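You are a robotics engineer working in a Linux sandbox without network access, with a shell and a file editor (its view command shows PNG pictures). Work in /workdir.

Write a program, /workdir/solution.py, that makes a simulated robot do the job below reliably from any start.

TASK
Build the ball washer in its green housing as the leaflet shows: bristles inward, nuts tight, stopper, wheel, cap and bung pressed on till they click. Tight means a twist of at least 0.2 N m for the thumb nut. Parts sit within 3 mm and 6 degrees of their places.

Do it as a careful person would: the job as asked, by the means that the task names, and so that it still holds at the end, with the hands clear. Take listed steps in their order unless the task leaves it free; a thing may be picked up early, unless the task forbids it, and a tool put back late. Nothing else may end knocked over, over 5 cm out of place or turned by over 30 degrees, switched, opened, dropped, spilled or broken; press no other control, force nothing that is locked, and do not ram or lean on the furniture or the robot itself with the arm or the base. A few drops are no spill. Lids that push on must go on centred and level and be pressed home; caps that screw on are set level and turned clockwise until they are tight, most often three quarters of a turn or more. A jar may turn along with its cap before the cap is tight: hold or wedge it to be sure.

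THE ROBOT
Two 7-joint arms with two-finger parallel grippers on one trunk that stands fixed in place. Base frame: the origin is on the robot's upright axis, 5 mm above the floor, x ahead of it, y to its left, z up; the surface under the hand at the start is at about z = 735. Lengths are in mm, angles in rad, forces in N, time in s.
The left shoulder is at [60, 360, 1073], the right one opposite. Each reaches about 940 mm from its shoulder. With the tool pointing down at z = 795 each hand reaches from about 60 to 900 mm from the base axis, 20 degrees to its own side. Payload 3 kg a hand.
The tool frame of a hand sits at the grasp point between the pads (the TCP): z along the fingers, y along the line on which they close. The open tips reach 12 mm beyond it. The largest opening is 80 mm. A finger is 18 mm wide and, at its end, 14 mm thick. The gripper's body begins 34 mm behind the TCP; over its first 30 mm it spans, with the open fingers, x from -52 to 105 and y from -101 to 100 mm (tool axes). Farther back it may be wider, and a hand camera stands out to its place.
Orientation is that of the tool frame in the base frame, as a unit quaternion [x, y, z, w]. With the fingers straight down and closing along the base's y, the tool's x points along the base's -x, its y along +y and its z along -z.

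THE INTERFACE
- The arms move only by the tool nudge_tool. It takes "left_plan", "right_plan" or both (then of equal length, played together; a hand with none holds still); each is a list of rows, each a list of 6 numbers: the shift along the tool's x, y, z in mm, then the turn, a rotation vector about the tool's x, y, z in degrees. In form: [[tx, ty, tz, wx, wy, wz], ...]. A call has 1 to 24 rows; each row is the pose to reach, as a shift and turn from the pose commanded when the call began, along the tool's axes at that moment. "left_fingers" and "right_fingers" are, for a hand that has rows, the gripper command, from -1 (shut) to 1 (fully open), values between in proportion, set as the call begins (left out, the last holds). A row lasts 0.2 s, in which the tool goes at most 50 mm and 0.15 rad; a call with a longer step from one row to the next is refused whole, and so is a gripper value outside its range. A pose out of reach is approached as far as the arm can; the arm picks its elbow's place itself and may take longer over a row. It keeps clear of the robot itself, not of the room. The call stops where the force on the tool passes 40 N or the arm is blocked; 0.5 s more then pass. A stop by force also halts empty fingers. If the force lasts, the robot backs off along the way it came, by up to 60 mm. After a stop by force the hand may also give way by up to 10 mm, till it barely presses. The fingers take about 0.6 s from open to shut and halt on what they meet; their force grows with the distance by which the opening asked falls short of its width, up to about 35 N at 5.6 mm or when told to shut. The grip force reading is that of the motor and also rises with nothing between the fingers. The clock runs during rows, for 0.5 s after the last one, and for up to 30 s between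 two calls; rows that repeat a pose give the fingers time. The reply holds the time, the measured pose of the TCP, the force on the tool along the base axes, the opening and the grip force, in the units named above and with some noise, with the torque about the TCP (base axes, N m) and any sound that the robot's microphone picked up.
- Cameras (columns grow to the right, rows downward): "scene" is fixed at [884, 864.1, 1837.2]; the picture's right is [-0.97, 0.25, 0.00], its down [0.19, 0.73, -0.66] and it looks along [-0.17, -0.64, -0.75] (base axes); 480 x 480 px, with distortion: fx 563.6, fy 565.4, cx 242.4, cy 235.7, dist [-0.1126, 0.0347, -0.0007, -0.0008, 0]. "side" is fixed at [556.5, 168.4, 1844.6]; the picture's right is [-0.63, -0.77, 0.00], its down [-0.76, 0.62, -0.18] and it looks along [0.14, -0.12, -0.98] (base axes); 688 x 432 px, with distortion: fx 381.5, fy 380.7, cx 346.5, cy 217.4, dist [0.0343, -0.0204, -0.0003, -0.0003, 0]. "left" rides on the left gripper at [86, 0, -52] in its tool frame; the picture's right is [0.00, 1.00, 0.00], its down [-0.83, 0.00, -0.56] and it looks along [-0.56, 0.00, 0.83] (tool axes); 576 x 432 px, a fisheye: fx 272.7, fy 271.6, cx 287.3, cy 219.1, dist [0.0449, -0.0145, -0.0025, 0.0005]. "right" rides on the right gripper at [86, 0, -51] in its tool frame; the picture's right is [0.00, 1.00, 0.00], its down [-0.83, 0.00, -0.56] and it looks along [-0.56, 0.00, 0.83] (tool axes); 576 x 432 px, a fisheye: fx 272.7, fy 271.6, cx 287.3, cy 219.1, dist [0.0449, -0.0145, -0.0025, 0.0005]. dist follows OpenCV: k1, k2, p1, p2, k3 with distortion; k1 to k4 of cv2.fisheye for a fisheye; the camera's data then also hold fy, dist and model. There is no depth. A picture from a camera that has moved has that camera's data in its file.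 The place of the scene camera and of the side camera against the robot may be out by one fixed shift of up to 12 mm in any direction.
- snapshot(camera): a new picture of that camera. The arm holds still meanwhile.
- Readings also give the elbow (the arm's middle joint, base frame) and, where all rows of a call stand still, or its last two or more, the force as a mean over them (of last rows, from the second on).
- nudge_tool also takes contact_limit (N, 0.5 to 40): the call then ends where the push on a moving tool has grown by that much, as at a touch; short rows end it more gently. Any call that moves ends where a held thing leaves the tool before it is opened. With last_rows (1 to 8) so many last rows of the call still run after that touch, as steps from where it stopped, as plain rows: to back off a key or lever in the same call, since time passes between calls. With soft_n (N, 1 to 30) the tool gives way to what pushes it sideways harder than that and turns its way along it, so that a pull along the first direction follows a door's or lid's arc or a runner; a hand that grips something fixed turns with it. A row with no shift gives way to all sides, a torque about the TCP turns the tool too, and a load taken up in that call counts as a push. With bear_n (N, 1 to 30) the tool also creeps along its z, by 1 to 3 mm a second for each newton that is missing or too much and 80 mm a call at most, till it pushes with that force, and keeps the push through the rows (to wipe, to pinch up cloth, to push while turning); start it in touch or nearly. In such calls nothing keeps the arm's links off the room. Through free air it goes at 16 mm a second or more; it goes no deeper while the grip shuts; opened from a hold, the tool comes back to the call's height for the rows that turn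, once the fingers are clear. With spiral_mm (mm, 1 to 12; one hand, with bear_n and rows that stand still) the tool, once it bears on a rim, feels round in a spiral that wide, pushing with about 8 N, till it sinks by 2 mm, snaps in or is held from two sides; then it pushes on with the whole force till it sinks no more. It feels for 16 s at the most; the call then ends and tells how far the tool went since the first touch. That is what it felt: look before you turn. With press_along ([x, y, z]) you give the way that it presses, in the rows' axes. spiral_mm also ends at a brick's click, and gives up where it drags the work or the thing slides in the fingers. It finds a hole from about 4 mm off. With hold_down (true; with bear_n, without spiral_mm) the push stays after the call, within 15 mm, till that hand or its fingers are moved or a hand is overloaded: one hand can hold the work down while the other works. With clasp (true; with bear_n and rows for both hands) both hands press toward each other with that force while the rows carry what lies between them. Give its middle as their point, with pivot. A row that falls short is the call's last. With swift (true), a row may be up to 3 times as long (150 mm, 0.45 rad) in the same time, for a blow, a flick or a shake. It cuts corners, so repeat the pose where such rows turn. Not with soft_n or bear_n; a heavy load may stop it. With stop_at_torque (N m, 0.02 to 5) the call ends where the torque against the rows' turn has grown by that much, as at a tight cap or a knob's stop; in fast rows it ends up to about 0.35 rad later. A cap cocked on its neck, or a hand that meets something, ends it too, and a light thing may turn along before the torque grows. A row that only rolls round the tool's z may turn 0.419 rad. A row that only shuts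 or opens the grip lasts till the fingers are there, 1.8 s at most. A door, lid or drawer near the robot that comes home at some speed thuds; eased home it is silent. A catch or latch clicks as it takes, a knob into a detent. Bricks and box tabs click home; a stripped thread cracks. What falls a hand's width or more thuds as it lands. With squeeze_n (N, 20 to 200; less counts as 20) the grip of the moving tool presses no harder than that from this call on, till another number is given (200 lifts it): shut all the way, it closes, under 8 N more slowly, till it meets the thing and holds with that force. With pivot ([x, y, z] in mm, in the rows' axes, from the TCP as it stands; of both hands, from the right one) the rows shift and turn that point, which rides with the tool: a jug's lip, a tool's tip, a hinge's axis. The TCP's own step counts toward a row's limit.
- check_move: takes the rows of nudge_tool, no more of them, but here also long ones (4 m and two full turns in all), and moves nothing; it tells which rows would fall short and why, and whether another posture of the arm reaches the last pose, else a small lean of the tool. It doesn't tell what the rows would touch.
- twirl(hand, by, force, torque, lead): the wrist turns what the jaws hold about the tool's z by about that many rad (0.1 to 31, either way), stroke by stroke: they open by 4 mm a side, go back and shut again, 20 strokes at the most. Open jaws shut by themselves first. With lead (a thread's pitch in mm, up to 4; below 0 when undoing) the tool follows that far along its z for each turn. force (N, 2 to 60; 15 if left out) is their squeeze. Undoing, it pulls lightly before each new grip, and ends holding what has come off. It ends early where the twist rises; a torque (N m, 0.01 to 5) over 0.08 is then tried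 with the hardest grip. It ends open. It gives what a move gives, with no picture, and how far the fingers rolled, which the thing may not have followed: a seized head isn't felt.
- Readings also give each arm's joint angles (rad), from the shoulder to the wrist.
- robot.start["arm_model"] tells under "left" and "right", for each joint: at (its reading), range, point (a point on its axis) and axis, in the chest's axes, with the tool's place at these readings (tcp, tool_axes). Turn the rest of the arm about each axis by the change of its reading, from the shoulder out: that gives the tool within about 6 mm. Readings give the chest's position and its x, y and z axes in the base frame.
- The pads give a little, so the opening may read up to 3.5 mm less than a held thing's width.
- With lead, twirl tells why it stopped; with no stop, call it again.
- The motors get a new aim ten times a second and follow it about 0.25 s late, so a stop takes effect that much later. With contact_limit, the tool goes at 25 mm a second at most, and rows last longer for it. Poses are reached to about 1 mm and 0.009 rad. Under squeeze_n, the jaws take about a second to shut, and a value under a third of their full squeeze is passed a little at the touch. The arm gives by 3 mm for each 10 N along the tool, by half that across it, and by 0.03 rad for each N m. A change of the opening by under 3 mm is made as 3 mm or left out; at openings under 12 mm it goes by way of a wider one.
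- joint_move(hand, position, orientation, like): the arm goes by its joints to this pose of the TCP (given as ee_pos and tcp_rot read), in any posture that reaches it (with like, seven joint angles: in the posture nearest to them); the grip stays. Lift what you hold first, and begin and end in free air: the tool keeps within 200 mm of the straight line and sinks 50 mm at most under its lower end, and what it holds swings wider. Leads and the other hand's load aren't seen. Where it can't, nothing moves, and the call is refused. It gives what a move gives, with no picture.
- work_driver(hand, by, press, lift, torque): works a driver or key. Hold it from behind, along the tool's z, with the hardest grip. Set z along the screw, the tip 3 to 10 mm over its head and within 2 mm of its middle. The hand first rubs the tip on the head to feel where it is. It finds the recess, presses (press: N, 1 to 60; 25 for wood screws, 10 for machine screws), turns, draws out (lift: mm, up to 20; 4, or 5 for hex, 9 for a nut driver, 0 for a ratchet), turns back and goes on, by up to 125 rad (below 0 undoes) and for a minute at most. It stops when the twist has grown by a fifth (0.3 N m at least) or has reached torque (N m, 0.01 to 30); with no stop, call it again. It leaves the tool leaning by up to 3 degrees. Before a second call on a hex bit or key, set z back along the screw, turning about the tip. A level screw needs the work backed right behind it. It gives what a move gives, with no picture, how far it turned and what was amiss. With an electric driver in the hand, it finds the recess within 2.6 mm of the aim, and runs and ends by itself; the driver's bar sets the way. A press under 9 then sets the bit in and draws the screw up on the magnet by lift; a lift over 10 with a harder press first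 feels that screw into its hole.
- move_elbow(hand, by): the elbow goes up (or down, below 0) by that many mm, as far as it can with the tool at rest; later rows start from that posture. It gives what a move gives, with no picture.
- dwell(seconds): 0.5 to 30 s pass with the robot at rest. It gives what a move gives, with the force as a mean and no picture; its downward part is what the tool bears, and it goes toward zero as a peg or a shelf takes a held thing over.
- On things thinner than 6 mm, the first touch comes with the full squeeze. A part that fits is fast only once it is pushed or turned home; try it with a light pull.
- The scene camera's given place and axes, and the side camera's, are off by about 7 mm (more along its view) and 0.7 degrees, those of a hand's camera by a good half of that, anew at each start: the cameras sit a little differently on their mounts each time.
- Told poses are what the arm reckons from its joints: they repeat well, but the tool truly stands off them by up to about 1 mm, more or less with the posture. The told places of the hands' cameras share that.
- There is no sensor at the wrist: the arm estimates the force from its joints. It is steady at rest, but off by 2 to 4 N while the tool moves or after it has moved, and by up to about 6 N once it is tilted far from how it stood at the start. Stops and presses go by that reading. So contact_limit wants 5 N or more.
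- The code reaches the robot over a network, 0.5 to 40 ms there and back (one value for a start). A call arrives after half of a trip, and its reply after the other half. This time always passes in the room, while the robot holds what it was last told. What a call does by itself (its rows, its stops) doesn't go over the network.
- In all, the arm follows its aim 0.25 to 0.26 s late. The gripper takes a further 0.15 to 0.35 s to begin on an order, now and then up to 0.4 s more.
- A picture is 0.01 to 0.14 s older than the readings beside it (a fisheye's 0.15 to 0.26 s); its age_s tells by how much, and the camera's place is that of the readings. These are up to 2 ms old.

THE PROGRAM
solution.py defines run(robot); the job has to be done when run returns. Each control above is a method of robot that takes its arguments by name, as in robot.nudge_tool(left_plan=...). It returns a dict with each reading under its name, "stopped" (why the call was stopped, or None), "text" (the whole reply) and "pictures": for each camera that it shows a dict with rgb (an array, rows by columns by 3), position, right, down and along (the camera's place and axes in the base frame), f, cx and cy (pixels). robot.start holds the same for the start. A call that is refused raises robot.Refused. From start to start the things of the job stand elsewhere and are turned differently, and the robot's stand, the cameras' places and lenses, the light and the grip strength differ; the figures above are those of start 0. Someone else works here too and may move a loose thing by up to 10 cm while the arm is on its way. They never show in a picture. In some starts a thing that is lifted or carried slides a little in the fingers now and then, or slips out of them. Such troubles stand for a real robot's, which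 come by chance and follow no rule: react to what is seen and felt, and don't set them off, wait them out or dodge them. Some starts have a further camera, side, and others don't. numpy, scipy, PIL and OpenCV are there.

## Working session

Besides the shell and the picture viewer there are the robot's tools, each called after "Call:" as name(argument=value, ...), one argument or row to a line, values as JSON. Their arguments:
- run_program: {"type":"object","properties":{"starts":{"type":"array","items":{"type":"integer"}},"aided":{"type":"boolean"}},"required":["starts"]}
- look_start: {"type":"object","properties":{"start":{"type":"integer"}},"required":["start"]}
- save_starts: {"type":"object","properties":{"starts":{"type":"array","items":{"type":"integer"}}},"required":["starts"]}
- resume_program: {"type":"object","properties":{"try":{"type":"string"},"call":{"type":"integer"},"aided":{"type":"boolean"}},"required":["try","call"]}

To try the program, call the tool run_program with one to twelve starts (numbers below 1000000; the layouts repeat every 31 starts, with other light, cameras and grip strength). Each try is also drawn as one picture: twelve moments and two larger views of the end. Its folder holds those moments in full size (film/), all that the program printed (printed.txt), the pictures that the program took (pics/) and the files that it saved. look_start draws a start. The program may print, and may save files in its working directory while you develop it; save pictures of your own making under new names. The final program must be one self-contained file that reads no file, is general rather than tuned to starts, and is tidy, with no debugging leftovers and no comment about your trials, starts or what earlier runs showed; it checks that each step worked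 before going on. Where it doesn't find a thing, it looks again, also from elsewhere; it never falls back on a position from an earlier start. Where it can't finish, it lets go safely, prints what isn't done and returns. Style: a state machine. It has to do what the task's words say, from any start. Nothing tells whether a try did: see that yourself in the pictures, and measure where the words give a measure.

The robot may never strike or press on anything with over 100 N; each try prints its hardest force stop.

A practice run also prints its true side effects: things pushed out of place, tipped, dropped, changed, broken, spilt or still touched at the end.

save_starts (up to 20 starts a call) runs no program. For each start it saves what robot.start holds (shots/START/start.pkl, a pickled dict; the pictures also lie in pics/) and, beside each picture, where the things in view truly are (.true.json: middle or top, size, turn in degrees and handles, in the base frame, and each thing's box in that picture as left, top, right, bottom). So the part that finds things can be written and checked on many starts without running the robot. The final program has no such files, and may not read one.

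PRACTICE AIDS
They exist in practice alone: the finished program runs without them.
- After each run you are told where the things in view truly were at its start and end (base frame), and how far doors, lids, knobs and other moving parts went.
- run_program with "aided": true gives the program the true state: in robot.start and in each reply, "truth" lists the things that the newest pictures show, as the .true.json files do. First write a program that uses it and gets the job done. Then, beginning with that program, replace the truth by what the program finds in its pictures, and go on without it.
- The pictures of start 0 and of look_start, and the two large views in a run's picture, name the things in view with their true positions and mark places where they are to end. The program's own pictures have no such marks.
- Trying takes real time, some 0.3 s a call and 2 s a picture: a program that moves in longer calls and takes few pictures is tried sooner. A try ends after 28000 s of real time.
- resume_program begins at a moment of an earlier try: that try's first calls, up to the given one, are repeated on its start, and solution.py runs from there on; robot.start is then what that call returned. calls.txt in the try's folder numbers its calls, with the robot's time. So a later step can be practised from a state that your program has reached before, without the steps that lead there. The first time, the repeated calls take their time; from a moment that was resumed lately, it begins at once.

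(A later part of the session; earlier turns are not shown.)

```bash
cd /workdir && cat src/20_models.py
```

```text
# ----------------------------------------------------------------------------------------------
# The hand, the housing and the parts
# ----------------------------------------------------------------------------------------------

CAMERA_AXES = turn((0, -34.2, 0)) @ turn((0, 0, 90))
IMAGE_CIRCLE = 1.06

# A finger's x runs outward from its pad, its y toward its tip and its z toward the camera.
FINGER = (Shape().prism(rectangle(0, 14.4, -5.5, 11.5), -8.8, 8.8)
          .prism([(8, -5), (18, -24), (26.5, -24), (15.8, -5)], -10, 10)
          .prism(rectangle(13, 26.5, -40, -23), -10.5, 10.5))
FINGER_MARKS = (Shape(1.0).line((9.39, -4, 8.4), (9.39, 9, 8.4))
                .line((14.38, -3, 8.4), (14.38, 9, 8.4))
                .line((2, 10.78, 8.4), (8, 10.78, 8.4))
                .line((7.93, -4.86, -7), (7.93, -4.86, 7))
                .line((1, -4.86, -8.04), (7, -4.86, -8.04))
                .line((16.5, -6, 8.45), (24.36, -20, 9.85))
                .line((9.11, -7, -9.37), (16.75, -20, -10.77)))
PALM = Shape().prism(rectangle(-24, 24, -101, 101), -100, -34)
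PAD_MIDDLE, PAD_HALF, TIP = 3.2, 8.8, 12.0


def box_skin(xs, ys, zs, spacing):
    """Points on the faces of a box."""
    lines = [np.linspace(low, high, int((high - low) / spacing) + 2) for low, high in (xs, ys, zs)]
    points = np.stack(np.meshgrid(*lines), axis=-1).reshape(-1, 3)
    return points[((points == points.min(axis=0)) | (points == points.max(axis=0))).any(axis=1)]


FINGER_SKIN = np.vstack([box_skin((0, 14.4), (-5, TIP), (-PAD_HALF, PAD_HALF), 3),
                         [(15.5 + 1.1 * k, -5 - 1.9 * k, z) for k in range(11) for z in range(-10, 11, 4)]])
HAND_SKIN = np.vstack([box_skin((-22, 22), (-101, 101), (-55, -34), 9),
                       box_skin((-31, 31), (-101, 101), (-100, -58), 12),
                       box_skin((-52, -22), (-18, 18), (-80, -38), 9),
                       box_skin((60, 110), (-20, 20), (-85, -38), 9),
                       box_skin((-50, 85), (-45, 45), (-160, -95), 15)])


def finger_frames(width):
    return [pose((0, side * width / 2, 0), np.array([[0, 0, 1], [side, 0, 0], [0, 1, 0]]))
            for side in (1, -1)]


def hand_bodies(tool, width):
    return [(PALM, tool)] + [(FINGER, tool @ frame) for frame in finger_frames(width)]


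STUDS = [polar(98.9, angle) for angle in (0, 115, -115)]
POST_SOCKET, GROOVE_SOCKET, DRAIN = (91.85, -99.9), (-101.9, -91.8), (-101.8, 92.05)
FILL_HOLE = (-50.0, 0.0)


def housing_shape():
    """The housing's x points from its label to the lone stud."""
    shape = Shape(3.0).prism(rectangle(-124.5, 118.55, -121.4, 121.4), 0, 7.75)
    for z in (0, 7.75):
        for x in (-124.5, 118.55):
            shape.line((x, -106, z), (x, 106, z))
        for y in (-121.4, 121.4):
            shape.line((-106, y, z), (106, y, z))
    shape.tube(77.57, 8, 64.05, 73.67, edges="").circle(73.67, 65.3).circle(77.57, 64.05)
    shape.tube(87.95, 46.2, 50.2, 77.5, edges="").circle(87.95, 50.2)
    shape.tube(3.85, 8, 57, edges="flank")
    for stud in STUDS:
        shape.tube(6.8, 8, 80, at=stud).tube(2.8, 80, 98, at=stud, edges="flank").circle(2.4, 99, stud)
    return (shape.tube(10.26, 8, 38.65, 5.42, POST_SOCKET).tube(13.4, 8, 34.6, 8.5, GROOVE_SOCKET)
            .tube(11.3, 8, 28.6, 6.44, DRAIN))


HOUSING = housing_shape()
RIM = Shape(14.0).circle(73.67, 65.3).circle(77.57, 64.05)
RACK = Shape(10.0).prism(rectangle(-23.5, 21, -145, 145), 0, 18.3, edges="top")
TRAY = Shape(10.0).prism(rectangle(-24, 76, -72, 72), 0, 18.3, edges="top")     # about the cap


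def cover_shape():
    shape = Shape().tube(17, 25.5, 42, 9.2).tube(87, 0, 21, 78.5, edges="foot")
    shape.circle(22, 25.5, FILL_HOLE)
    corners = []
    for stud, following in ((STUDS[0], 115), (STUDS[1], 245), (STUDS[2], 0)):
        angle = heading(stud)
        ear = [stud + polar(13, angle + aside, 25.5) for aside in (-41.6, 0, 41.6)]
        before, after = polar(87, angle - 41.6, 25.5), polar(87, angle + 41.6, 25.5)
        shape.line(before, ear[0]).line(ear[2], after).circle(3.8, 25.5, stud)
        shape.circle(13, 25.5, stud, (angle - 41.6, angle + 41.6))
        shape.circle(87, 25.5, arc=(angle + 41.6, following - 41.6))
        corners += [before, *ear, after, polar(87, (angle + following) / 2)]
    return shape.prism(np.array(corners)[:, :2], 21, 25.5)


def brush_shape():
    """A brush's bristles point along -x; its origin lies under the middle of its head."""
    return (Shape(1.5).prism(rectangle(-5.7, 5.7, -15, 15), 50, 64, edges="top flank")
            .prism(rectangle(0.7, 5.7, -15, 15), 0, 50, edges="foot flank")
            .prism(rectangle(-8.3, 0.7, -10, 10), 4, 48).line((-5.7, -15, 50), (-5.7, 15, 50)))


def leaflet_shape():
    """The leaning card, as a flight of steps."""
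    shape = Shape()
    for step in range(27):
        shape.prism(rectangle(5.4 * step, 160, -218, 218), 10 * step, 10 * step + 10)
    return shape


def spots(radius, z, count=8):
    return np.array([polar(radius, angle, z) for angle in np.arange(count) * 360 / count])


# Colours are bounds on the logarithms of brightness, red / green and green / blue, each taken
# against the wood of the table in the same picture.
GREEN = [((-9, -9, -0.32), (0, -0.38, 9))]
BLUE = [((-9, -9, -9), (9, -0.25, -0.55))]
RED = [((-9, 0.3, -9), (9, 9, 0.25))]
ORANGE = [((-9, 0.22, 0.2), (9, 9, 9))]
YELLOW = [((-9, -0.3, 0.25), (9, 0.27, 9))]
BRASS = YELLOW + [((0.4, -9, -9), (9, 9, 9))]
WHITE = [((0.05, -0.45, -0.6), (9, -0.07, -0.1))]
GREY = [((-0.5, -0.45, -0.6), (9, -0.07, -0.13))]
BLACK = [((-9, -0.38, -0.6), (-0.22, 0.05, -0.02))]
WOOD = [((-0.5, -0.15, -0.2), (0.4, 0.2, 0.25))]


@dataclass(eq=False)
class Kind:
    """What a kind of thing looks like, and how it is taken and put in."""
    name: str
    shape: Shape
    colour: list
    inside: np.ndarray              # points that show its colour
    outside: np.ndarray             # points beside it that don't
    yaws: tuple = (0,)              # turns to try; a round thing has just one
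    stands: float = 0.0             # height of its foot over the table, where it is laid out
    grips: list = field(default_factory=list)
    entry: float = 0.0              # height over its seat at which it first meets its mate
    drop: float = 0.0               # how far it may slide down by itself, once it is guided
    clicks: bool = False

    @property
    def round(self):
        return len(self.yaws) == 1


@dataclass
class Grip:
    width: float
    lowest: float                   # the fingertips stay above this height of the part
    aside: float = 0.0              # from the part's axis to the grip, along the line of closing
    facings: tuple = None           # headings of the camera in the part's frame, if not free
    margin: float = 12.0            # how much wider than the part the fingers open
    most_lean: float = 90.0

    @property
    def opening(self):
        return self.width + self.margin


def brush_kind(name, colour):
    inside = np.array([(x, y, 64) for x in (-2, 2) for y in (-11, -4, 4, 11)])
    outside = np.array([(x, y, 64) for x, y in ((0, -22), (0, 22), (-14, 0), (14, 0), (-40, 0), (40, 0))])
    return Kind(name, brush_shape(), colour, inside, outside, tuple(range(-36, 37, 6)), stands=5,
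                grips=[Grip(11.4, 51, facings=(90, 270), margin=8),
                       Grip(30, 51, facings=(0, 180), margin=3.5)], entry=54, drop=14)


SQUARE = np.array([apply(upright(0, yaw), (1, y, 0)) for yaw in range(0, 360, 90)
                   for y in (-0.85, -0.4, 0.4, 0.85)])
LEAFLET_FACE = pose((0, 0, 0), turn((0, 28.2, 0)))
LEAFLET = Kind("leaflet", leaflet_shape(), WHITE,
               apply(LEAFLET_FACE, [(0, y, z) for y in range(-200, 201, 50) for z in (6, 16)]),
               np.array([(-8, y, 0) for y in range(-200, 201, 50)] + [(5, -230, 0), (5, 230, 0)]),
               tuple(range(-45, 46, 3)))
BODY = Kind("housing", HOUSING, GREEN, SQUARE * 113 + (-3, 0, 8), SQUARE * 133 + (-3, 0, 0),
            tuple(range(-42, 43, 3)))
FLOOR_BRUSH = Kind("floor brush", Shape(1.5).tube(52.8, 0, 4, edges="foot").tube(12.8, 11, 28, 4.2),
                   BLUE, np.vstack([spots(8.5, 28), spots(52, 3, 4)]), spots(66, 0),
                   grips=[Grip(25.6, 15)], entry=50, drop=22)
STIFF_BRUSH, SOFT_BRUSH = brush_kind("stiff brush", RED), brush_kind("soft brush", WHITE)
RING = Kind("seal ring", Shape(3.0).tube(86.6, 0, 8.5, 78.5, edges="top foot").circle(78.5, 0),
            RED, spots(82.5, 6, 16), spots(62, 0),
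            grips=[Grip(8.1, 4, side * 82.5, margin=8, most_lean=10) for side in (1, -1)], entry=15, drop=14)
ROTOR = Kind("rotor brush", Shape(1.5).tube(18, 0, 33.3, edges="top").tube(5, 33.3, 86, edges="flank")
             .circle(3.4, 88), YELLOW, spots(12, 33), spots(40, 0), grips=[Grip(10, 58)], entry=23, drop=3)
COVER = Kind("cover", cover_shape(), WHITE, np.vstack([spots(79, 25.5, 12), np.array(STUDS) * 1.07 + UP * 25.5]),
             np.array([(-50, -12, 25.5), (-50, 12, 25.5), (0, 0, 42)] + [polar(97, a, 25.5) for a in (57, 180, -57)]),
             tuple(range(-60, 61, 5)), grips=[Grip(34, 27.5)], entry=19, drop=2)
NUT = Kind("thumb nut", Shape(1.5).tube(13, 4, 13.3, 3.25, edges="top foot flank").tube(7, 0, 4, edges="flank"),
           BRASS, spots(8.5, 13), spots(24, 6), grips=[Grip(26, 2)], entry=14)
STOPPER = Kind("stopper", Shape(1.5).tube(26, 6, 8.6, edges="top").tube(11, 8.6, 25).tube(21.5, 0, 6, edges="foot"),
               BLUE, spots(19, 8.6), spots(37, 4), grips=[Grip(22, 11)], entry=6, clicks=True)
BUSH = Kind("bearing bush", Shape(1.5).tube(13.7, 17.5, 27.5, 5.2, edges="top foot flank").tube(8.8, 0, 17.5, edges="flank"),
            GREY, spots(9.5, 27.5), spots(22, 20), stands=5, grips=[Grip(27.4, 18)], entry=40, drop=3)
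WHEEL = Kind("wheel", Shape(1.5).tube(29.5, 15, 29.5, 6.5, edges="top foot flank").tube(11.7, 0, 15, edges="flank"),
             BLACK, spots(22, 29.5), spots(42, 25), grips=[Grip(59, 14)], entry=12, clicks=True)
GROOVE_BRUSH = Kind("groove brush", Shape(1.5).tube(7.9, 0, 37, edges="flank").tube(10.4, 57, 71, edges="flank").circle(6.9, 77.5),
                    WOOD, spots(4, 76), spots(0, 0, 0), stands=5, grips=[Grip(20.8, 55)], entry=27, drop=8)
POST = Kind("towel post", Shape(1.5).tube(4.8, 0, 30, edges="flank").tube(6.8, 30, 85, edges="flank").tube(12, 92, 94.6, edges="top").circle(6, 100),
            GREY, spots(7, 97), spots(20, 97), stands=5, grips=[Grip(13.6, 64)], entry=31, drop=8)
BUNG = Kind("bung", Shape(1.5).tube(6, 0, 14, edges="flank").tube(11.4, 14, 17, edges="top foot").tube(7.8, 17, 33.4),
            ORANGE, spots(4.5, 31), spots(22, 17), stands=5, grips=[Grip(15.6, 20)], entry=14, clicks=True)
CAP = Kind("cap", Shape(1.5).tube(5.5, 0, 13.7, edges="flank").tube(13, 13.7, 22.5, edges="top foot flank").tube(9, 22.5, 25.5, edges=""),
           RED, spots(8.5, 23), spots(21, 18), stands=5, grips=[Grip(26, 15)], entry=14, clicks=True)


# The leaflet's steps: what goes in, and where its frame comes to lie in that of the housing.
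COVER_SEAT = 59.5
COVER_TOP = COVER_SEAT + 25.5
STEPS = [
    (FLOOR_BRUSH, [upright((0, 0, 8))]),
    (STIFF_BRUSH, [upright(polar(67, angle, 8), angle) for angle in (30, 150, -90)]),
    (SOFT_BRUSH, [upright(polar(67, angle, 8), angle) for angle in (-30, 90, -150)]),
    (RING, [upright((0, 0, 50.5))]),
    (ROTOR, [upright((0, 0, 36))]),
    (COVER, [upright((0, 0, COVER_SEAT))]),
    (NUT, [upright(stud + UP * COVER_TOP) for stud in STUDS]),
    (STOPPER, [upright((*FILL_HOLE, COVER_TOP - 6))]),
    (BUSH, [upright((0, 0, 84))]),
    (WHEEL, [upright((0, 0, 111.5))]),
    (GROOVE_BRUSH, [upright((*GROOVE_SOCKET, 8))]),
    (POST, [upright((*POST_SOCKET, 8))]),
    (BUNG, [upright((*DRAIN, 14.6))]),
    (CAP, [upright((0, 0, 127.3))]),
]

MATES = {STOPPER: COVER, BUSH: COVER, WHEEL: COVER, CAP: WHEEL}
```

```bash
cd /workdir && cat src/30_vision.py
```

```text
# ----------------------------------------------------------------------------------------------
# Vision: shapes are fitted to the edges in the pictures of the hand cameras
# ----------------------------------------------------------------------------------------------

USUAL_WOOD = (4.8, 0.3, 0.41)


def camera_pose(picture):
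    left, _, right = np.linalg.svd(np.array([picture[k] for k in ("right", "down", "along")]).T)
    return pose(picture["position"], left @ right)


def sample(image, pixels):
    """The image's values at pixels of any array shape."""
    flat = np.asarray(pixels, np.float32).reshape(-1, 2)
    count = len(flat)
    flat = np.vstack([flat, np.zeros((1024 - count % 1024, 2), np.float32)]).reshape(-1, 1024, 2)
    values = cv2.remap(image, flat, None, cv2.INTER_LINEAR)
    values = values.reshape(-1, *image.shape[2:])[:count]
    return values.reshape(*np.shape(pixels)[:-1], *image.shape[2:])


class View:
    """A picture, with the poses of its camera and of the tool that carries it."""

    def __init__(self, picture, tool, mount, width):
        self.tool, self.mount, self.width = tool, mount, width
        self.focal = np.array([picture["f"], picture.get("fy", picture["f"])])
        self.centre = np.array([picture["cx"], picture["cy"]])
        self.lens = np.append(picture.get("dist", []), np.zeros(5))
        self.fisheye = picture.get("model") == "fisheye"
        self.rgb = cv2.GaussianBlur(np.asarray(picture["rgb"], np.float32), (0, 0), 0.7)
        self.size = np.array(self.rgb.shape[1::-1])
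        level = cv2.GaussianBlur(self.rgb.mean(axis=2), (0, 0), 5)[..., None] + 35
        dx, dy = (cv2.Scharr(self.rgb, -1, *order) / (32 * level) for order in ((1, 0), (0, 1)))
        self.slopes = np.dstack([(a * b).sum(axis=2) for a, b in ((dx, dx), (dx, dy), (dy, dy))])

    @cached_property
    def hues(self):
        red, green, blue = np.moveaxis(np.log(self.rgb + 8), -1, 0)
        hues = np.dstack([(red + green + blue) / 3, red - green, green - blue])
        wood = cv2.inRange(hues, (3.8, 0.1, 0.24), (9.0, 0.55, 0.8)) > 0
        return hues - (np.median(hues[wood], axis=0) if wood.mean() > 0.03 else np.float32(USUAL_WOOD))

    def mask(self, colour):
        masks = [cv2.inRange(self.hues, np.float32(low), np.float32(high)) for low, high in colour]
        return cv2.blur(np.float32(np.max(masks, axis=0) / 255), (3, 3))

    @property
    def camera(self):
        return self.tool @ self.mount

    def pixels(self, local):
        """Where points of the camera's own frame lie in the picture."""
        k = self.lens
        x, y, z = np.moveaxis(local, -1, 0)
        if self.fisheye:
            out = np.hypot(x, y) + 1e-9
            angle = np.arctan2(out, z)
            scale = angle * np.polyval([*k[3::-1], 1], angle ** 2) / out
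            x, y = x * scale, y * scale
        else:
            depth = np.maximum(z, 0.6 * np.hypot(x, y) + 1e-6)
            x, y = x / depth, y / depth
            square = x * x + y * y
            scale = np.polyval([k[4], k[1], k[0], 1], square) + 2 * (k[2] * y + k[3] * x)
            x, y = x * scale + k[3] * square, y * scale + k[2] * square
        return np.stack([x, y], axis=-1) * self.focal + self.centre

    def project(self, points):
        return self.pixels(apply(inverse(self.camera), points))

    def shows(self, points, others=()):
        """Which points are in the picture, and behind neither the hand nor one of the others."""
        pixels = self.project(points)
        seen = ((pixels > 5) & (pixels < self.size - 6)).all(axis=1)
        if self.fisheye:
            seen &= norm((pixels - self.centre) / self.focal, axis=1) < IMAGE_CIRCLE
        for shape, frame in [*others, *hand_bodies(self.tool, self.width)]:
            back = inverse(frame)
            seen[seen] = ~shape.hides(apply(back, points[seen]), (back @ self.camera)[:3, 3], 0.4)
        return seen

    def outline(self, shape, frame, others=()):
        """The visible edge points of a shape: in its frame, as pixels, and their normals there."""
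        eye = (inverse(frame) @ self.camera)[:3, 3]
        points, tangents = shape.outline(eye)
        seen = ~shape.hides(points, eye)
        if shape is not FINGER_MARKS:
            seen &= self.shows(apply(frame, points), others)
        pixels = self.project(apply(frame, points))
        along = self.project(apply(frame, points + tangents * 0.1)) - pixels
        length = norm(along, axis=1, keepdims=True)
        seen &= length[:, 0] > 0.035 * self.focal[0] / norm(points - eye, axis=1)
        self.seen = seen
        return points[seen], pixels[seen], (along[seen, ::-1] * (1, -1) / length[seen])

    def contrast(self, pixels, normals):
        """How much the picture looks like an edge with that normal, from 0 to 1."""
        xx, xy, yy = np.moveaxis(sample(self.slopes, pixels), -1, 0)
        u, v = np.moveaxis(normals, -1, 0)
        across = xx * u * u + 2 * xy * u * v + yy * v * v
        strength = np.sqrt(np.maximum(across - 3 * (xx + yy - across), 0))
        return strength / (strength + 0.08)

    def edges_near(self, pixels, normals, reach):
        """The likeliest edge along each normal: its offset and its weight."""
        steps = np.arange(-reach - 1, reach + 1.1, 0.5)
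        profile = self.contrast(pixels[:, None] + normals[:, None] * steps[:, None], normals[:, None])
        profile = cv2.GaussianBlur(profile / (1 - profile), (5, 1), 1.0)
        before, here, after = profile[:, :-2], profile[:, 1:-1], profile[:, 2:]
        quality = np.where((here >= before) & (here > after) & (here > 0.2), here / (1 + here), 0)
        best = np.argmax(quality * np.exp(-0.5 * (steps[1:-1] / (0.7 * reach)) ** 2), axis=1)
        before, here, after, quality = (values[np.arange(len(best)), best]
                                        for values in (before, here, after, quality))
        fraction = np.clip((after - before) / (4 * here - 2 * (before + after) + 1e-9), -0.5, 0.5)
        return steps[best + 1] + 0.5 * fraction, quality


class Match:
    """Edge points of a shape, paired with the edges found near them in one view."""

    def __init__(self, view, shape, frame, others, reach):
        self.view = view
        self.points, pixels, self.normals = view.outline(shape, frame, others)
        self.offsets = self.weights = np.zeros(0)
        if len(pixels):
            self.offsets, self.weights = view.edges_near(pixels, self.normals, reach)
        self.found = pixels + self.normals * self.offsets[:, None]

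    def errors(self, frame_in_camera):
        pixels = self.view.pixels(apply(frame_in_camera, self.points))
        return ((pixels - self.found) * self.normals).sum(axis=1)

    def agreeing(self):
        return (self.weights > 0.22) & (np.abs(self.offsets) < 1.1)


def robust_step(errors, weights, state, spread, tolerance):
    """One Gauss-Newton step that discounts errors over the tolerance (pixels) and keeps each
    number of the state within about its spread of zero."""
    now = errors(state)
    slopes = np.array([(errors(state + step) - now) / 1e-3 for step in np.eye(len(state)) * 1e-3]).T
    prior = np.diag(1 / np.square(spread))
    change = np.zeros(len(state))
    for scale in (2, 1.5, 1, 1, 1):
        trust = weights / (1 + ((now + slopes @ change) / (scale * tolerance)) ** 2) ** 2
        weighted = slopes.T * trust
        change = -np.linalg.solve(weighted @ slopes + prior, weighted @ now + prior @ state)
    return state + change


def refine(sights, spread, reaches):
    """The state at which the shapes lie on their edges, and the matches that it rests on.

    sights(state) lists view, shape, its frame, and the bodies that may hide it."""
    state = np.zeros(len(spread))
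    for reach in reaches:
        matches = [Match(*sight, reach) for sight in sights(state)]

        def errors(trial):
            return np.concatenate([match.errors(inverse(view.camera) @ frame)
                                   for match, (view, _, frame, _) in zip(matches, sights(trial))])

        weights = np.concatenate([match.weights for match in matches])
        state = robust_step(errors, weights, state, spread, max(0.7, reach / 3))
    return state


def support(views, shape, frame, others=()):
    """The share of a shape's visible edges that the pictures bear out."""
    agreeing = np.concatenate([Match(view, shape, frame, others, 2).agreeing() for view in views])
    return agreeing.sum() / (len(agreeing) + 10)


def fit(views, shape, frame, spread, reaches=(4, 3, 2, 2), others=(), about=None):
    """The frame that fits best; it may shift along and turn about the axes of `about`."""
    about = frame if about is None else about
    within = inverse(about) @ frame

    def placed(state):
        return about @ pose(state[:3], turn(state[3:])) @ within

    return placed(refine(lambda state: [(view, shape, placed(state), others) for view in views],
                         np.maximum(spread, 1e-3), reaches))


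def lattice(reach, step, heights=(0,)):
    line = np.arange(-np.ceil(reach / step), np.ceil(reach / step) + 1) * step
    return np.stack(np.meshgrid(line, line, heights), axis=-1).reshape(-1, 3)


def edge_scores(view, shape, frame, shifts, others=()):
    """How well a shape lies on edges after each of many small shifts."""
    points, _, normals = view.outline(shape, frame, others)
    if len(points) < 12:
        return np.zeros(len(shifts))
    some = slice(None, None, len(points) // 80 + 1)
    pixels = view.project(apply(frame, points[some]) + shifts[:, None])
    return view.contrast(pixels, normals[some]).mean(axis=1) * len(points) / (len(points) + 10)


def best_shift(views, shape, frames, shifts, others=()):
    """The best of the frames after the best of the shifts, and its score."""
    scores = np.mean([[edge_scores(view, shape, frame, shifts, others) for frame in frames]
                      for view in views], axis=0)
    which, shift = np.unravel_index(np.argmax(scores), scores.shape)
    return shifted(frames[which], shifts[shift]), scores.max()


def colour_guesses(views, kind, middle, reach, count):
    """The places about a middle at which the views show most of a kind's colour."""
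    size = norm(kind.inside[:, :2], axis=1).max()
    places = middle + lattice(reach, 4 if size < 90 else 8)
    yaws = kind.yaws if size > 20 else (0,)
    total, weight = np.zeros((len(yaws), len(places))), np.full(len(places), 0.2)
    for view in views:
        mask, tops = view.mask(kind.colour), places + kind.inside.mean(axis=0)
        shown = view.shows(tops)
        nearness = np.minimum(1, (300 / norm(tops[shown] - view.camera[:3, 3], axis=1)) ** 3)
        weight[shown] += nearness
        for row, yaw in zip(total, yaws):
            for points, worth in ((kind.inside, 1.0), (kind.outside, -0.8)):
                pixels = view.project(places[shown, None] + apply(upright(0, yaw), points))
                row[shown] += worth * nearness * sample(mask, pixels).mean(axis=1)
    scores, guesses = total.max(axis=0) / weight, []
    while len(guesses) < count and scores.max() > 0.2:
        best = np.argmax(scores)
        guesses.append((upright(places[best], yaws[np.argmax(total[:, best])]), scores[best]))
        scores[norm(places - places[best], axis=1) < 14 + size / 2] = 0
    return guesses


def nearest_views(views, point, count=3):
    showing = [view for view in views if view.shows(point[None])[0]]
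    return sorted(showing, key=lambda view: norm(view.camera[:3, 3] - point))[:count]


def pin_down(views, kind, guess, others=(), reach=8.0, turns=(0,)):
    """The frame of an upright thing that stands near a guess, and its support."""
    frames = [guess @ upright(0, angle) for angle in turns]
    frame, _ = best_shift(views, kind.shape, frames, lattice(reach, 1.3), others)
    frame = fit(views, kind.shape, frame, (3, 3, 0.1, 0, 0, 0 if kind.round else 3), others=others)
    return frame, support(views, kind.shape, frame, others)


def find(views, kind, middle, reach, others=(), count=1):
    """The frames of the things of a kind that stand within a reach of a middle, the surest first."""
    turns = (0,) if kind.round else (-6, -4, -2, 0, 2, 4, 6) if kind is COVER else kind.yaws
    found = []
    for guess, colour in colour_guesses(views, kind, middle, reach, count + 3):
        near = nearest_views(views, apply(guess, kind.inside.mean(axis=0)))
        frame, share = pin_down(near, kind, guess, others, turns=turns)
        found.append((share + 0.5 * colour, share, frame))
    found.sort(key=lambda entry: -entry[0])
    find.last = found
    frames = []
    for score, share, frame in found:
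        if share > 0.4 and score > 0.7 and all(norm((frame - other)[:3, 3]) > 20 for other in frames):
            frames.append(frame)
    return frames[:count]


def finger_sights(views):
    return [(view, FINGER_MARKS, view.tool @ frame, ())
            for view in views for frame in finger_frames(view.width)]


def calibrate(views, guess):
    """The camera's true mount and the housing's frame, from views of it and of the own fingers."""
    shifts = lattice(13, 1.0, np.arange(-13, 13.1))
    scores = sum(edge_scores(view, shape, frame, -shifts @ view.tool[:3, :3].T)
                 for view, shape, frame, _ in finger_sights(views[:3]))
    mount = shifted(views[0].mount, shifts[np.argmax(scores)])

    def sights(state):
        for view in views:
            view.mount = moved(mount, state[6:], np.zeros(3))
        frame = moved(rough, state[:6], rough[:3, 3])
        return [(view, HOUSING, frame, ()) for view in views] + finger_sights(views)

    rough = guess
    sights(np.zeros(12))
    rough, _ = best_shift(views, RIM, [guess], lattice(40, 2.5, np.arange(-40, 41, 4)))
    rough, _ = best_shift(views, HOUSING, [upright(rough[:3, 3], yaw) for yaw in BODY.yaws],
                          lattice(1.5, 1.5))
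    housing = sights(refine(sights, (9, 9, 9, 0.01, 0.01, 3, 2, 2, 2, 0.8, 0.8, 0.8),
                            (7, 6, 5, 4, 3, 2, 2)))[0][2]
    return views[0].mount, housing
```

```bash
cd /workdir && cat src/40_arm.py src/50_plan.py
```

```text
# ----------------------------------------------------------------------------------------------
# The arms
# ----------------------------------------------------------------------------------------------

SHOULDER = np.array([60.0, -360.0, 1073.0])     # the right one
UPPER_ARM, FOREARM, FOREARM_CRANK = 326.6, 392.8, 12.1
WRIST_OFFSET, HAND_LENGTH = 88.0, 207.0
FINGERS_DOWN = np.diag([1.0, -1.0, -1.0])
WRIST_SKIN = np.array([(along, aside, -58 if along < 20 else -35) for along in range(-160, 41, 12)
                       for aside in range(-96, 97, 12)], float)
MOST_ROWS = 24


class Trouble(Exception):
    """A step has not worked."""


def attitude(facing, lean):
    """Tool axes with the camera's side toward a heading and the fingers leaning that way."""
    return turn(UP * facing) @ turn((0, -lean, 0)) @ FINGERS_DOWN


class Arm:
    def __init__(self, robot, name):
        self.robot, self.name = robot, name
        self.sense = 1 if name == "right" else -1
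        self.shoulder = SHOULDER * (1, self.sense, 1)
        self.read(robot.start)
        camera = camera_pose(robot.snapshot(camera=name)["pictures"][name])
        tool = pose(self.tool[:3, 3], camera[:3, :3] @ CAMERA_AXES.T)
        self.mount = self.told_mount = inverse(tool) @ camera
        self.rest = pose((430, -470 * self.sense, 1040), attitude(180, 0))

    def read(self, reply):
        own = {key.partition("_")[2]: value for key, value in reply.items()
               if key.startswith(self.name + "_")}
        self.tool = pose(own["ee_pos"], Rotation.from_quat(own["tcp_rot"]).as_matrix())
        self.width = own["width"]
        self.force = np.array(own.get("mean force", own["contact_force"]))
        self.moment = np.array(own["moment"])
        self.elbow = np.array(own["elbow"])
        self.stopped = reply["stopped"]
        self.text = reply["text"]

    def look(self):
        picture = self.robot.snapshot(camera=self.name)["pictures"][self.name]
        return View(picture, camera_pose(picture) @ inverse(self.told_mount), self.mount, self.width)

    def bearing(self, point):
        return heading(point - self.shoulder)

    def posture(self, tools):
        """Wrist, forearm and wrist hinge for a stack of tool poses, with the elbow up."""
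        along = tools[:, :3, 2]
        forearm = flange = tools[:, :3, 3] - HAND_LENGTH * along - self.shoulder
        aside = unit(np.cross(UP, flange))
        for _ in range(4):
            hinge = np.cross(unit(forearm), along)
            hinge = hinge * np.sign(dot(hinge, aside))[:, None] + 0.15 * aside
            wrist = flange - WRIST_OFFSET * unit(np.cross(along, hinge))
            stretch = norm(wrist, axis=1, keepdims=True)
            dip = np.radians(FOREARM_CRANK) + np.arccos(np.minimum(
                1, (FOREARM ** 2 + stretch ** 2 - UPPER_ARM ** 2) / (2 * FOREARM * stretch)))
            forearm = np.cos(dip) * unit(wrist) + np.sin(dip) * unit(np.cross(aside, wrist))
        return wrist + self.shoulder, forearm, unit(hinge)

    def strain(self, tools):
        """How awkward each of a stack of tool poses is; infinite where it is out of reach."""
        wrist, forearm, hinge = self.posture(tools)
        across, closing, along = np.moveaxis(tools[:, :3, :3], -1, 0)
        out = np.cross(along, hinge)
        stretch = norm(wrist - self.shoulder, axis=1)
        roll = np.degrees(np.arctan2(dot(closing, out), -dot(across, out)))
        roll = np.abs(wrap(self.sense * roll + 45))
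        bend = np.degrees(np.arctan2(dot(forearm, out), dot(forearm, along)))
        skew = np.degrees(np.abs(dot(along, unit(np.cross(UP, wrist - self.shoulder)))))
        strain = (0.002 * roll + 0.03 * skew + 0.06 * np.maximum(0, stretch - 695)
                  + 0.05 * np.maximum(0, roll - 135) + 0.04 * np.maximum(0, 10 - bend))
        return np.where((stretch < 715) & (roll < 165) & (bend > -24) & (skew < 25), strain, np.inf)

    def skin(self, tool):
        """Points on the hand, without its fingers, and under the wrist and forearm."""
        wrist, forearm, hinge = self.posture(tool[None])
        return np.vstack([apply(tool, HAND_SKIN),
                          wrist + WRIST_SKIN @ np.vstack([forearm, hinge, UP])])

    def lean_and_facing(self, tool):
        """The lean as a rotation vector, and the facing within the wrist's range."""
        lean = swing(-UP, tool[:3, 2])
        middle = self.bearing(tool[:3, 3]) - 135 * self.sense
        return np.append(lean, middle + wrap(heading(turn(-lean) @ tool[:3, 0]) - middle))

    def way(self, start, end, stride=42.0):
        """The poses, one a row, from one pose to another."""
        first, last = self.lean_and_facing(start), self.lean_and_facing(end)
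        shift, change = end[:3, 3] - start[:3, 3], last - first
        count = int(max(norm(shift) / stride, norm(change) / 7.5)) + 1
        poses = []
        for share in np.arange(1, count + 1) / count:
            *lean, facing = first + change * share
            poses.append(pose(start[:3, 3] + shift * share, turn(lean) @ attitude(facing, 0)))
        return poses

    def follow(self, poses, opening=None, **options):
        """Runs through the poses, one a row; tells whether it came to the end."""
        if opening is not None:
            options[self.name + "_fingers"] = float(np.clip(opening / 40 - 1, -1, 1))
        start = self.tool
        for first in range(0, len(poses), MOST_ROWS):
            steps = [inverse(start) @ target for target in poses[first:first + MOST_ROWS]]
            rows = [np.append(step[:3, 3], turn_vector(step)).tolist() for step in steps]
            self.read(self.robot.nudge_tool(**{self.name + "_plan": rows}, **options))
            if self.stopped:
                return False
            start = start @ steps[-1]
        return True

    def move(self, *targets, stride=42.0, rest=1, **options):
        poses = [self.tool]
        for target in targets:
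            poses += self.way(poses[-1], target, stride)
        return self.follow(poses[1:] + poses[-1:] * rest, **options)

    def settle(self, target, **options):
        """Moves through free air, and makes up for what the arm falls short."""
        for _ in range(3):
            if not self.move(target, rest=2, **options):
                raise Trouble(f"the {self.name} hand met something")
            miss = inverse(target) @ self.tool
            if norm(miss[:3, 3]) < 0.25 and norm(turn_vector(miss)) < 0.2:
                break

    def set_fingers(self, opening, **options):
        self.follow([self.tool] * 6, opening, **options)

    def lift_elbow(self):
        """Brings the elbow back up where it has swung out to one side."""
        line = unit(self.posture(self.tool[None])[0][0] - self.shoulder)
        out = np.cross(np.cross(line, self.elbow - self.shoulder), line)
        highest = norm(out) * norm(line[:2])
        if out[2] < 0.92 * highest:
            self.read(self.robot.move_elbow(hand=self.name, by=float(highest - out[2])))

    def aimed(self, point, distance, facing, lean):
        """The tool's pose with the camera looking at a point."""
        camera = pose(0, attitude(facing, lean)) @ self.mount
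        return pose(point - apply(camera, UP * distance), attitude(facing, lean))

    def over(self, point, distance):
        """A pose in reach from which the camera looks down on a point."""
        bearing, far = self.bearing(point), norm((point - self.shoulder)[:2])
        return self.aimed(point - polar(max(0, far - 880), bearing), distance,
                          bearing - 10 * self.sense, np.interp(far, (500, 750), (8, 26)))


# ----------------------------------------------------------------------------------------------
# Planning: which arm takes a part, and how
# ----------------------------------------------------------------------------------------------

LEANS = (-15, -8, 0, 8, 15, 20, 25, 30, 35, 40, 44, 48)
FACINGS = np.arange(0, 360, 7.5)


class Relief:
    """A map of how high things stand on the table, each widened by a margin."""
    CORNER, CELLS, SCALE = np.array([250.0, -850.0]), (3400, 2000), 2.0

    def __init__(self, bodies, table, margin):
        self.table = table
        self.tenths = np.zeros(self.CELLS, np.uint16)
        patches = []
        for shape, frame in bodies:
            if tilt_of(frame) > 10:
                points = apply(frame, shape.edges[:, :3])
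                patches += [(point[2] + radius, [point], radius + 2, False)
                            for point, radius in zip(points, shape.edges[:, 6])]
                continue
            for x, y, radius, bore, _, top in shape.tubes:
                middle = (radius + bore) / 2 if bore > 20 else 0
                patches.append((frame[2, 3] + top, apply(frame, spots(middle, 0, 60) + (x, y, 0)),
                                radius - middle, False))
            for corners, top in shape.plans:
                patches.append((frame[2, 3] + top, apply(frame, np.pad(corners, ((0, 0), (0, 1)))), 0, True))
        for top, line, girth, filled in sorted(patches, key=lambda patch: patch[0]):
            cells = np.int32((np.array(line)[:, :2] - self.CORNER) * self.SCALE * 16)
            value = max(0.0, 10 * (top - table))
            thickness = max(1, int(2 * (girth + margin) * self.SCALE))
            cv2.polylines(self.tenths, [cells], True, value, thickness, shift=4)
            if filled:
                cv2.fillConvexPoly(self.tenths, cells, value, shift=4)

    def room(self, points):
        """How far the points could sink."""
        column, row = np.int32((points[:, :2] - self.CORNER) * self.SCALE + 0.5).T
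        heights = self.tenths[row.clip(0, self.CELLS[0] - 1), column.clip(0, self.CELLS[1] - 1)]
        return (points[:, 2] - heights / 10).min() - self.table


class Site:
    """The room that a hand has round one part."""

    def __init__(self, bodies, own, table):
        self.for_fingers = Relief(bodies, table, 0.0)
        self.for_hand = Relief(bodies + own, table, 4.0)
        self.for_ease = Relief(bodies + own, table, 12.0)

    def lack(self, arm, tool, opening):
        """How much higher the hand has to stay, and how much higher it would like to."""
        fingers = np.vstack([apply(tool @ frame, FINGER_SKIN) for frame in finger_frames(opening)])
        skin = arm.skin(tool)
        return (max(0.0, 0.8 - self.for_fingers.room(fingers), 3 - self.for_hand.room(skin)),
                max(0.0, 8 - self.for_ease.room(skin)))

    def costs(self, arm, tools, opening, drop=0.0, rise=100.0):
        """How bad each of a stack of tool poses is; infinite where it can't be taken."""
        higher = tools.copy()
        higher[:, 2, 3] += rise
        costs = np.maximum(arm.strain(tools), arm.strain(higher))
        for index in np.flatnonzero(np.isfinite(costs)):
            must, wish = self.lack(arm, tools[index], opening)
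            costs[index] += np.inf if must > drop else 0.1 * must + 0.1 * np.clip(wish - must, 0, 10)
        return costs


def grasp_pose(frame, grip, facing, lean):
    """The tool's pose with its pads on an upright part."""
    axes = attitude(facing, lean)
    height = grip.lowest + PAD_HALF * (abs(axes[2, 0]) + abs(axes[2, 2]))
    return pose(frame[:3, 3] + UP * height + axes @ (0, grip.aside, -PAD_MIDDLE), axes)


@dataclass
class Plan:
    cost: float
    arm: Arm = None
    grip: Grip = None
    lean: float = 0.0
    pick_facing: float = 0.0
    place_facing: float = 0.0


def ratings(arms, kind, frame, site, drop=0.0):
    """For each arm, grip and lean, the facings at a part's frame and what each costs."""
    table = {}
    for (number, grip), lean in itertools.product(enumerate(kind.grips), LEANS):
        if abs(lean) <= grip.most_lean:
            facings = np.add(grip.facings or FACINGS, yaw_of(frame))
            tools = np.array([grasp_pose(frame, grip, facing, lean) for facing in facings])
            for arm in arms:
                table[arm, number, lean] = facings, site.costs(arm, tools, grip.opening, drop)
    return table


def best_plan(kind, picks, places):
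    """The cheapest way to carry a part between two rated frames in one grip."""
    best = Plan(np.inf)
    for (arm, number, lean), (pick_facings, pick_costs) in picks.items():
        place_facings, place_costs = places[arm, number, lean]
        if kind.round:
            pick, place = np.argmin(pick_costs), np.argmin(place_costs)
        else:
            pick = place = np.argmin(pick_costs + place_costs)
        cost = pick_costs[pick] + place_costs[place] + 0.05 * abs(lean)
        if cost < best.cost:
            best = Plan(cost, arm, kind.grips[number], lean, pick_facings[pick], place_facings[place])
    return best
```

```bash
cd /workdir && cat src/60_bench.py src/70_machine.py dev/recorder.py
```

```text
# ----------------------------------------------------------------------------------------------
# What is known of the things on the table
# ----------------------------------------------------------------------------------------------

TRAY_HOLES = {BUSH: (0, -47), GROOVE_BRUSH: (50, -40), POST: (50, 35)}      # from the cap
RACK_PITCH = 47.0


@dataclass(eq=False)
class Part:
    kind: Kind
    frame: np.ndarray
    seat: np.ndarray = None         # set once it is built in


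class Bench:
    def __init__(self, housing):
        self.housing = housing
        self.table = housing[2, 3]
        self.fixtures = {HOUSING: housing}
        self.parts = []

    def bodies(self, without=None):
        return [*self.fixtures.items(),
                *((part.kind.shape, part.frame) for part in self.parts if part is not without)]

    def around(self, frame, without=None):
        """The bodies that may hide something at a frame."""
        return [(shape, place) for shape, place in self.bodies(without)
                if shape is not LEAFLET.shape and norm((place - frame)[:2, 3]) < 210]

    def site(self, part, frame):
        return Site(self.bodies(part), [(part.kind.shape, frame)], self.table)

    def all_of(self, kind):
        return [part for part in self.parts if part.kind is kind]

    def missing(self):
        return [kind for kind, seats in STEPS if len(self.all_of(kind)) < len(seats)]

    def take_stock(self, views):
        """Finds the leaflet, the holders and the parts."""
        for frame, _ in colour_guesses(views, LEAFLET, apply(self.housing, (260, 0, 0)), 200, 1):
            self.fixtures[LEAFLET.shape] = frame
        holders = [(Shape().tube(900, 0, 18, edges=""), self.housing)]
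        for kind, seats in STEPS:
            if kind in self.missing() and kind not in TRAY_HOLES:
                frames = find(views, kind, self.housing[:3, 3] + UP * kind.stands, 580,
                              holders if kind.stands else (), len(seats))
                self.parts = [part for part in self.parts if part.kind is not kind]
                self.parts += [Part(kind, frame) for frame in frames]
        self.find_rack(views)
        self.find_tray(views)

    def find_rack(self, views):
        brushes = self.all_of(STIFF_BRUSH) + self.all_of(SOFT_BRUSH)
        if len(brushes) == 6:
            feet = np.array(sorted((part.frame[:3, 3] for part in brushes), key=lambda foot: foot[1]))
            yaw = heading(feet[-1] - feet[0]) - 90
            self.fixtures[RACK] = upright((*feet.mean(axis=0)[:2], self.table), yaw)
            for part in brushes:
                part.frame = upright(part.frame[:3, 3], yaw)

    def find_tray(self, views):
        for cap, bung in zip(self.all_of(CAP), self.all_of(BUNG)):
            tray = upright((*cap.frame[:2, 3], self.table), heading((bung.frame - cap.frame)[:3, 3]) - 90)
            self.fixtures[TRAY] = tray
            for kind in set(TRAY_HOLES) & set(self.missing()):
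                guess = tray @ pose((*TRAY_HOLES[kind], kind.stands))
                frame, share = pin_down(nearest_views(views, guess[:3, 3]), kind, guess, [(TRAY, tray)])
                if share > 0.35:
                    self.parts.append(Part(kind, frame))


# ----------------------------------------------------------------------------------------------
# The state machine
# ----------------------------------------------------------------------------------------------

WORK_AREA = np.array([740.0, 0.0, 735.0])


class State(Enum):
    SURVEY = auto()
    CHOOSE = auto()
    APPROACH = auto()
    GRASP = auto()
    CARRY = auto()
    INSERT = auto()
    PRESS = auto()
    TIGHTEN = auto()
    RELEASE = auto()
    VERIFY = auto()
    FINISH = auto()
    DONE = auto()


class Assembly:
    def __init__(self, robot):
        self.robot = robot
        self.arms = [Arm(robot, "right"), Arm(robot, "left")]
        self.bench = self.part = self.seat = self.plan = self.held = self.goal = None

    def run(self):
        state = State.SURVEY
        while state is not State.DONE:
            state = getattr(self, state.name.lower())()

    @property
    def arm(self):
        return self.plan.arm

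    @property
    def kind(self):
        return self.part.kind

    def travel(self, arm, target, opening=None):
        """Up, across and down, with the other arm out of the way."""
        for other in self.arms:
            if other is not arm and target is not arm.rest and norm((other.tool - other.rest)[:3, 3]) > 20:
                self.travel(other, other.rest)
        level = max(arm.tool[2, 3], target[2, 3])
        ends = [raised(tool, level - tool[2, 3]) for tool in (arm.tool, target)]
        carrying = self.held is not None and arm is self.arm
        if self.bench:
            relief = Relief(self.bench.bodies(self.part if carrying else None), self.bench.table, 12)
            below = box_skin((-9, 9), (-55, 55), (0, TIP), 12)
            if carrying:
                below = np.vstack([below, apply(self.held, self.kind.shape.edges[:, :3])])
            room = min(relief.room(np.vstack([arm.skin(tool), apply(tool, below)]))
                       for tool in arm.way(*ends, stride=20))
            ends = [raised(tool, max(0.0, 15 - room)) for tool in ends]
        if not arm.move(ends[0], *ends, ends[1], stride=30 if carrying else 42, opening=opening):
            raise Trouble(f"the {arm.name} arm was stopped on its way")
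        arm.lift_elbow()
        arm.settle(target, stride=25)

    def survey(self):
        arm = self.arms[0]
        self.travel(arm, arm.aimed(WORK_AREA, 380, 185, -5))
        guess = colour_guesses([arm.look()], BODY, WORK_AREA, 320, 1)[0][0]
        middle, views, frames = guess[:3, 3], [], []
        for arm in self.arms:
            bearing, close = arm.bearing(middle), []
            nearer = middle - polar(max(0, norm((middle - arm.shoulder)[:2]) - 780), bearing)
            for tool in (arm.aimed(nearer, 270, bearing + 180, 0),
                         arm.aimed(nearer, 270, bearing - 90 * arm.sense, 10), arm.over(middle, 275)):
                self.travel(arm, tool)
                close.append(arm.look())
            arm.mount, guess = calibrate(close, guess)
            note("housing", guess[:3, 3], yaw_of(guess), support(close, HOUSING, guess))  #dev
            frames.append(guess)
            views.append(close[-1])
            places = [middle + (x, y * arm.sense, 0) for x, y in ((-110, -190), (50, -250), (20, -400))]
            for tool in [*(arm.over(place, 285) for place in places),
                         arm.aimed(middle + (-90, -290 * arm.sense, 0), 305, 180, 0)]:
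                self.travel(arm, tool)
                views.append(arm.look())
        self.bench = Bench(upright(np.mean(frames, axis=0)[:3, 3], yaw_of(np.mean(frames, axis=0))))
        self.bench.take_stock(views)
        note("missing", [k.name for k in self.bench.missing()])  #dev
        return State.CHOOSE

    def rate(self, part, frame, drop=0.0):
        return ratings(self.arms, part.kind, frame, self.bench.site(part, frame), drop)

    def choose(self):
        for kind, seats in STEPS:
            parts = self.bench.all_of(kind)
            free = [seat for seat in seats if all(part.seat is not seat for part in parts)]
            if free:
                break
        else:
            return State.FINISH
        loose = [part for part in parts if part.seat is None]
        picks = [self.rate(part, part.frame) for part in loose]
        places = [self.rate(loose[0], self.bench.housing @ seat, kind.drop) for seat in free]
        plans = [[best_plan(kind, pick, place) for pick in picks] for place in places]
        order = min(itertools.permutations(range(len(loose))),
                    key=lambda order: sum(min(row[which].cost, 30) for row, which in zip(plans, order)))
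        self.part, self.seat, self.plan = loose[order[0]], free[0], plans[0][order[0]]
        note("==", kind.name, self.seat[:2, 3], self.arm.name, self.plan.lean, self.plan.pick_facing, self.plan.place_facing, self.plan.grip.width, self.plan.cost)  #dev
        return State.APPROACH

    def pick_pose(self):
        plan = self.plan
        facing = plan.pick_facing
        if plan.grip.facings:
            facing += wrap(4 * (yaw_of(self.part.frame) - facing)) / 4
        return grasp_pose(self.part.frame, plan.grip, facing, plan.lean)

    def approach(self):
        part, grip = self.part, self.plan.grip
        clear = self.kind.shape.height - grip.lowest + 12
        others, views = self.bench.around(part.frame, part), []
        self.travel(self.arm, raised(self.pick_pose(), clear + 60), opening=80)
        for height in (clear + 60, clear):
            self.arm.settle(raised(self.pick_pose(), height), stride=20)
            views.append(self.arm.look())
            frame, share = pin_down(views[-1:], self.kind, part.frame, others, 5)
            note("seen", (frame - part.frame)[:3, 3], yaw_of(frame) - yaw_of(part.frame), share)  #dev
            if share < 0.35:
                self.travel(self.arm, self.arm.over(part.frame[:3, 3], 260))
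                frames = find([self.arm.look()], self.kind, part.frame[:3, 3], 130, others, 3)
                part.frame = [frame for frame in frames if all(
                    norm((frame - other.frame)[:3, 3]) > 15 for other in self.bench.parts if other is not part)][0]
                return State.CHOOSE
            part.frame = frame
        return State.GRASP

    def grasp(self):
        arm, grip, tool = self.arm, self.plan.grip, self.pick_pose()
        arm.set_fingers(grip.opening)
        arm.settle(raised(tool, self.kind.shape.height - grip.lowest + 4))
        arm.settle(tool, stride=4, contact_limit=8)
        self.held = inverse(arm.tool) @ self.part.frame
        arm.set_fingers(0)
        note("width", arm.width, grip.width, arm.force)  #dev
        arm.move(raised(tool, 25), stride=6)
        self.see_held(arm.look())
        return State.CARRY

    def see_held(self, view):
        frame = fit([view], self.kind.shape, view.tool @ self.held, (1, 0.5, 1, 0.7, 2, 0.7), (8, 6, 4, 3, 2, 2),
                    about=view.tool)
        held = inverse(view.tool) @ frame
        change = held @ inverse(self.held)  #dev
        note("held", change[:3, 3], turn_vector(change), support([view], self.kind.shape, frame), view.width)  #dev
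        self.held = held

    def place_pose(self, height):
        """The tool's pose with the held part upright, that high over its goal."""
        axes = attitude(self.plan.place_facing, self.plan.lean)
        axes = turn(swing(axes @ self.held[:3, 2], UP)) @ axes
        if not self.kind.round:
            axes = turn(UP * (yaw_of(self.goal) - heading(axes @ self.held[:3, 0]))) @ axes
        return pose(self.goal[:3, 3] + UP * height - axes @ self.held[:3, 3], axes)

    def carry(self):
        self.goal = self.bench.housing @ self.seat
        self.travel(self.arm, self.place_pose(self.kind.entry + 25))
        for height in (8, 3):
            view = self.arm.look()
            self.see_held(view)
            others = self.bench.around(self.goal, self.part)[1:] + [(self.kind.shape, view.tool @ self.held)]
            housing = fit([view], HOUSING, self.bench.housing, (1, 1, 0.3, 0.03, 0.03, 0.1), others=others)
            note("goal", (housing @ self.seat - self.goal)[:3, 3], support([view], HOUSING, housing, others))  #dev
            self.goal = housing @ self.seat
            self.arm.settle(self.place_pose(self.kind.entry + height), stride=10)
        return State.INSERT

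    def insert(self):
        arm, log = self.arm, []
        drop, _ = self.bench.site(self.part, self.goal).lack(arm, self.place_pose(0), self.plan.grip.opening)
        end = self.place_pose(drop)
        force = arm.force
        for _ in range(30):
            left = arm.tool[2, 3] - end[2, 3]
            step = 2 if left < 8 or left + drop > self.kind.entry - 8 else 6
            arm.move(raised(arm.tool, -step), stride=3, rest=2)
            log.append((arm.tool[2, 3] - end[2, 3] + drop, (arm.force - force)[2]))
            if "sound" in arm.text or "click" in arm.text: note(arm.text[-200:])  #dev
            if log[-1][1] > (30 if self.kind.clicks else 11) or (drop and log[-1][0] < drop + 1.5):
                break
        note("insert", drop, np.round(log, 1), arm.force - force)  #dev
        return State.RELEASE

    def release(self):
        arm = self.arm
        self.part.frame = arm.tool @ self.held
        arm.move(raised(arm.tool, max(0, arm.force[2] - 2) / 1.9))
        arm.set_fingers(self.plan.grip.opening)
        self.held = None
        arm.move(raised(arm.tool, 45), stride=8, rest=2)
        return State.VERIFY

    def verify(self):
        view = self.arm.look()
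        others = self.bench.around(self.goal, self.part)
        frame, _ = best_shift([view], self.kind.shape, [self.goal], lattice(1, 1, np.arange(-8, 20)), others)
        frame = fit([view], self.kind.shape, frame, (2, 2, 3, 1, 1, 0 if self.kind.round else 2), others=others)
        note("verify", (inverse(self.goal) @ frame)[:3, 3], tilt_of(frame), support([view], self.kind.shape, frame, others))  #dev
        self.part.frame, self.part.seat = self.bench.housing @ self.seat, self.seat
        if sum(p.seat is not None for p in self.bench.parts) >= LAST: return State.FINISH  #dev
        return State.CHOOSE

    def finish(self):
        for arm in self.arms:
            self.travel(arm, arm.rest)
        return State.DONE


def run(robot):
    Assembly(robot).run()


# ---- development recorder (not part of the final program) ----
import pickle as _pickle, traceback as _tb, time as _time
class _Rec:
    def __init__(s, r):
        s._r = r; s.start = r.start; s.Refused = r.Refused; s.log = [("start", {}, s._strip(r.start))]
    def _strip(s, rep):
        rep = dict(rep)
        rep["pictures"] = {k: {a: b for a, b in p.items() if a != "rgb"} for k, p in (rep.get("pictures") or {}).items()}
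        return rep
    def __getattr__(s, name):
        def call(**kw):
            try: rep = getattr(s._r, name)(**kw)
            except s.Refused as e:
                s.log.append((name, kw, {"refused": str(e)})); raise
            s.log.append((name, kw, s._strip(rep))); return rep
        return call
_run = run
def note(*a):
    print(f"[{len(_rec.log)-1}]", *[np.round(x, 2).tolist() if isinstance(x, (np.ndarray, float, np.floating)) else x for x in a])
def run(robot):
    global _rec
    _rec = _Rec(robot); t = _time.process_time()
    try: _run(_rec)
    except Exception: print(_tb.format_exc())
    finally:
        _pickle.dump(_rec.log, open("rec.pkl", "wb"))
        print("cpu", round(_time.process_time() - t), "calls", len(_rec.log))
```

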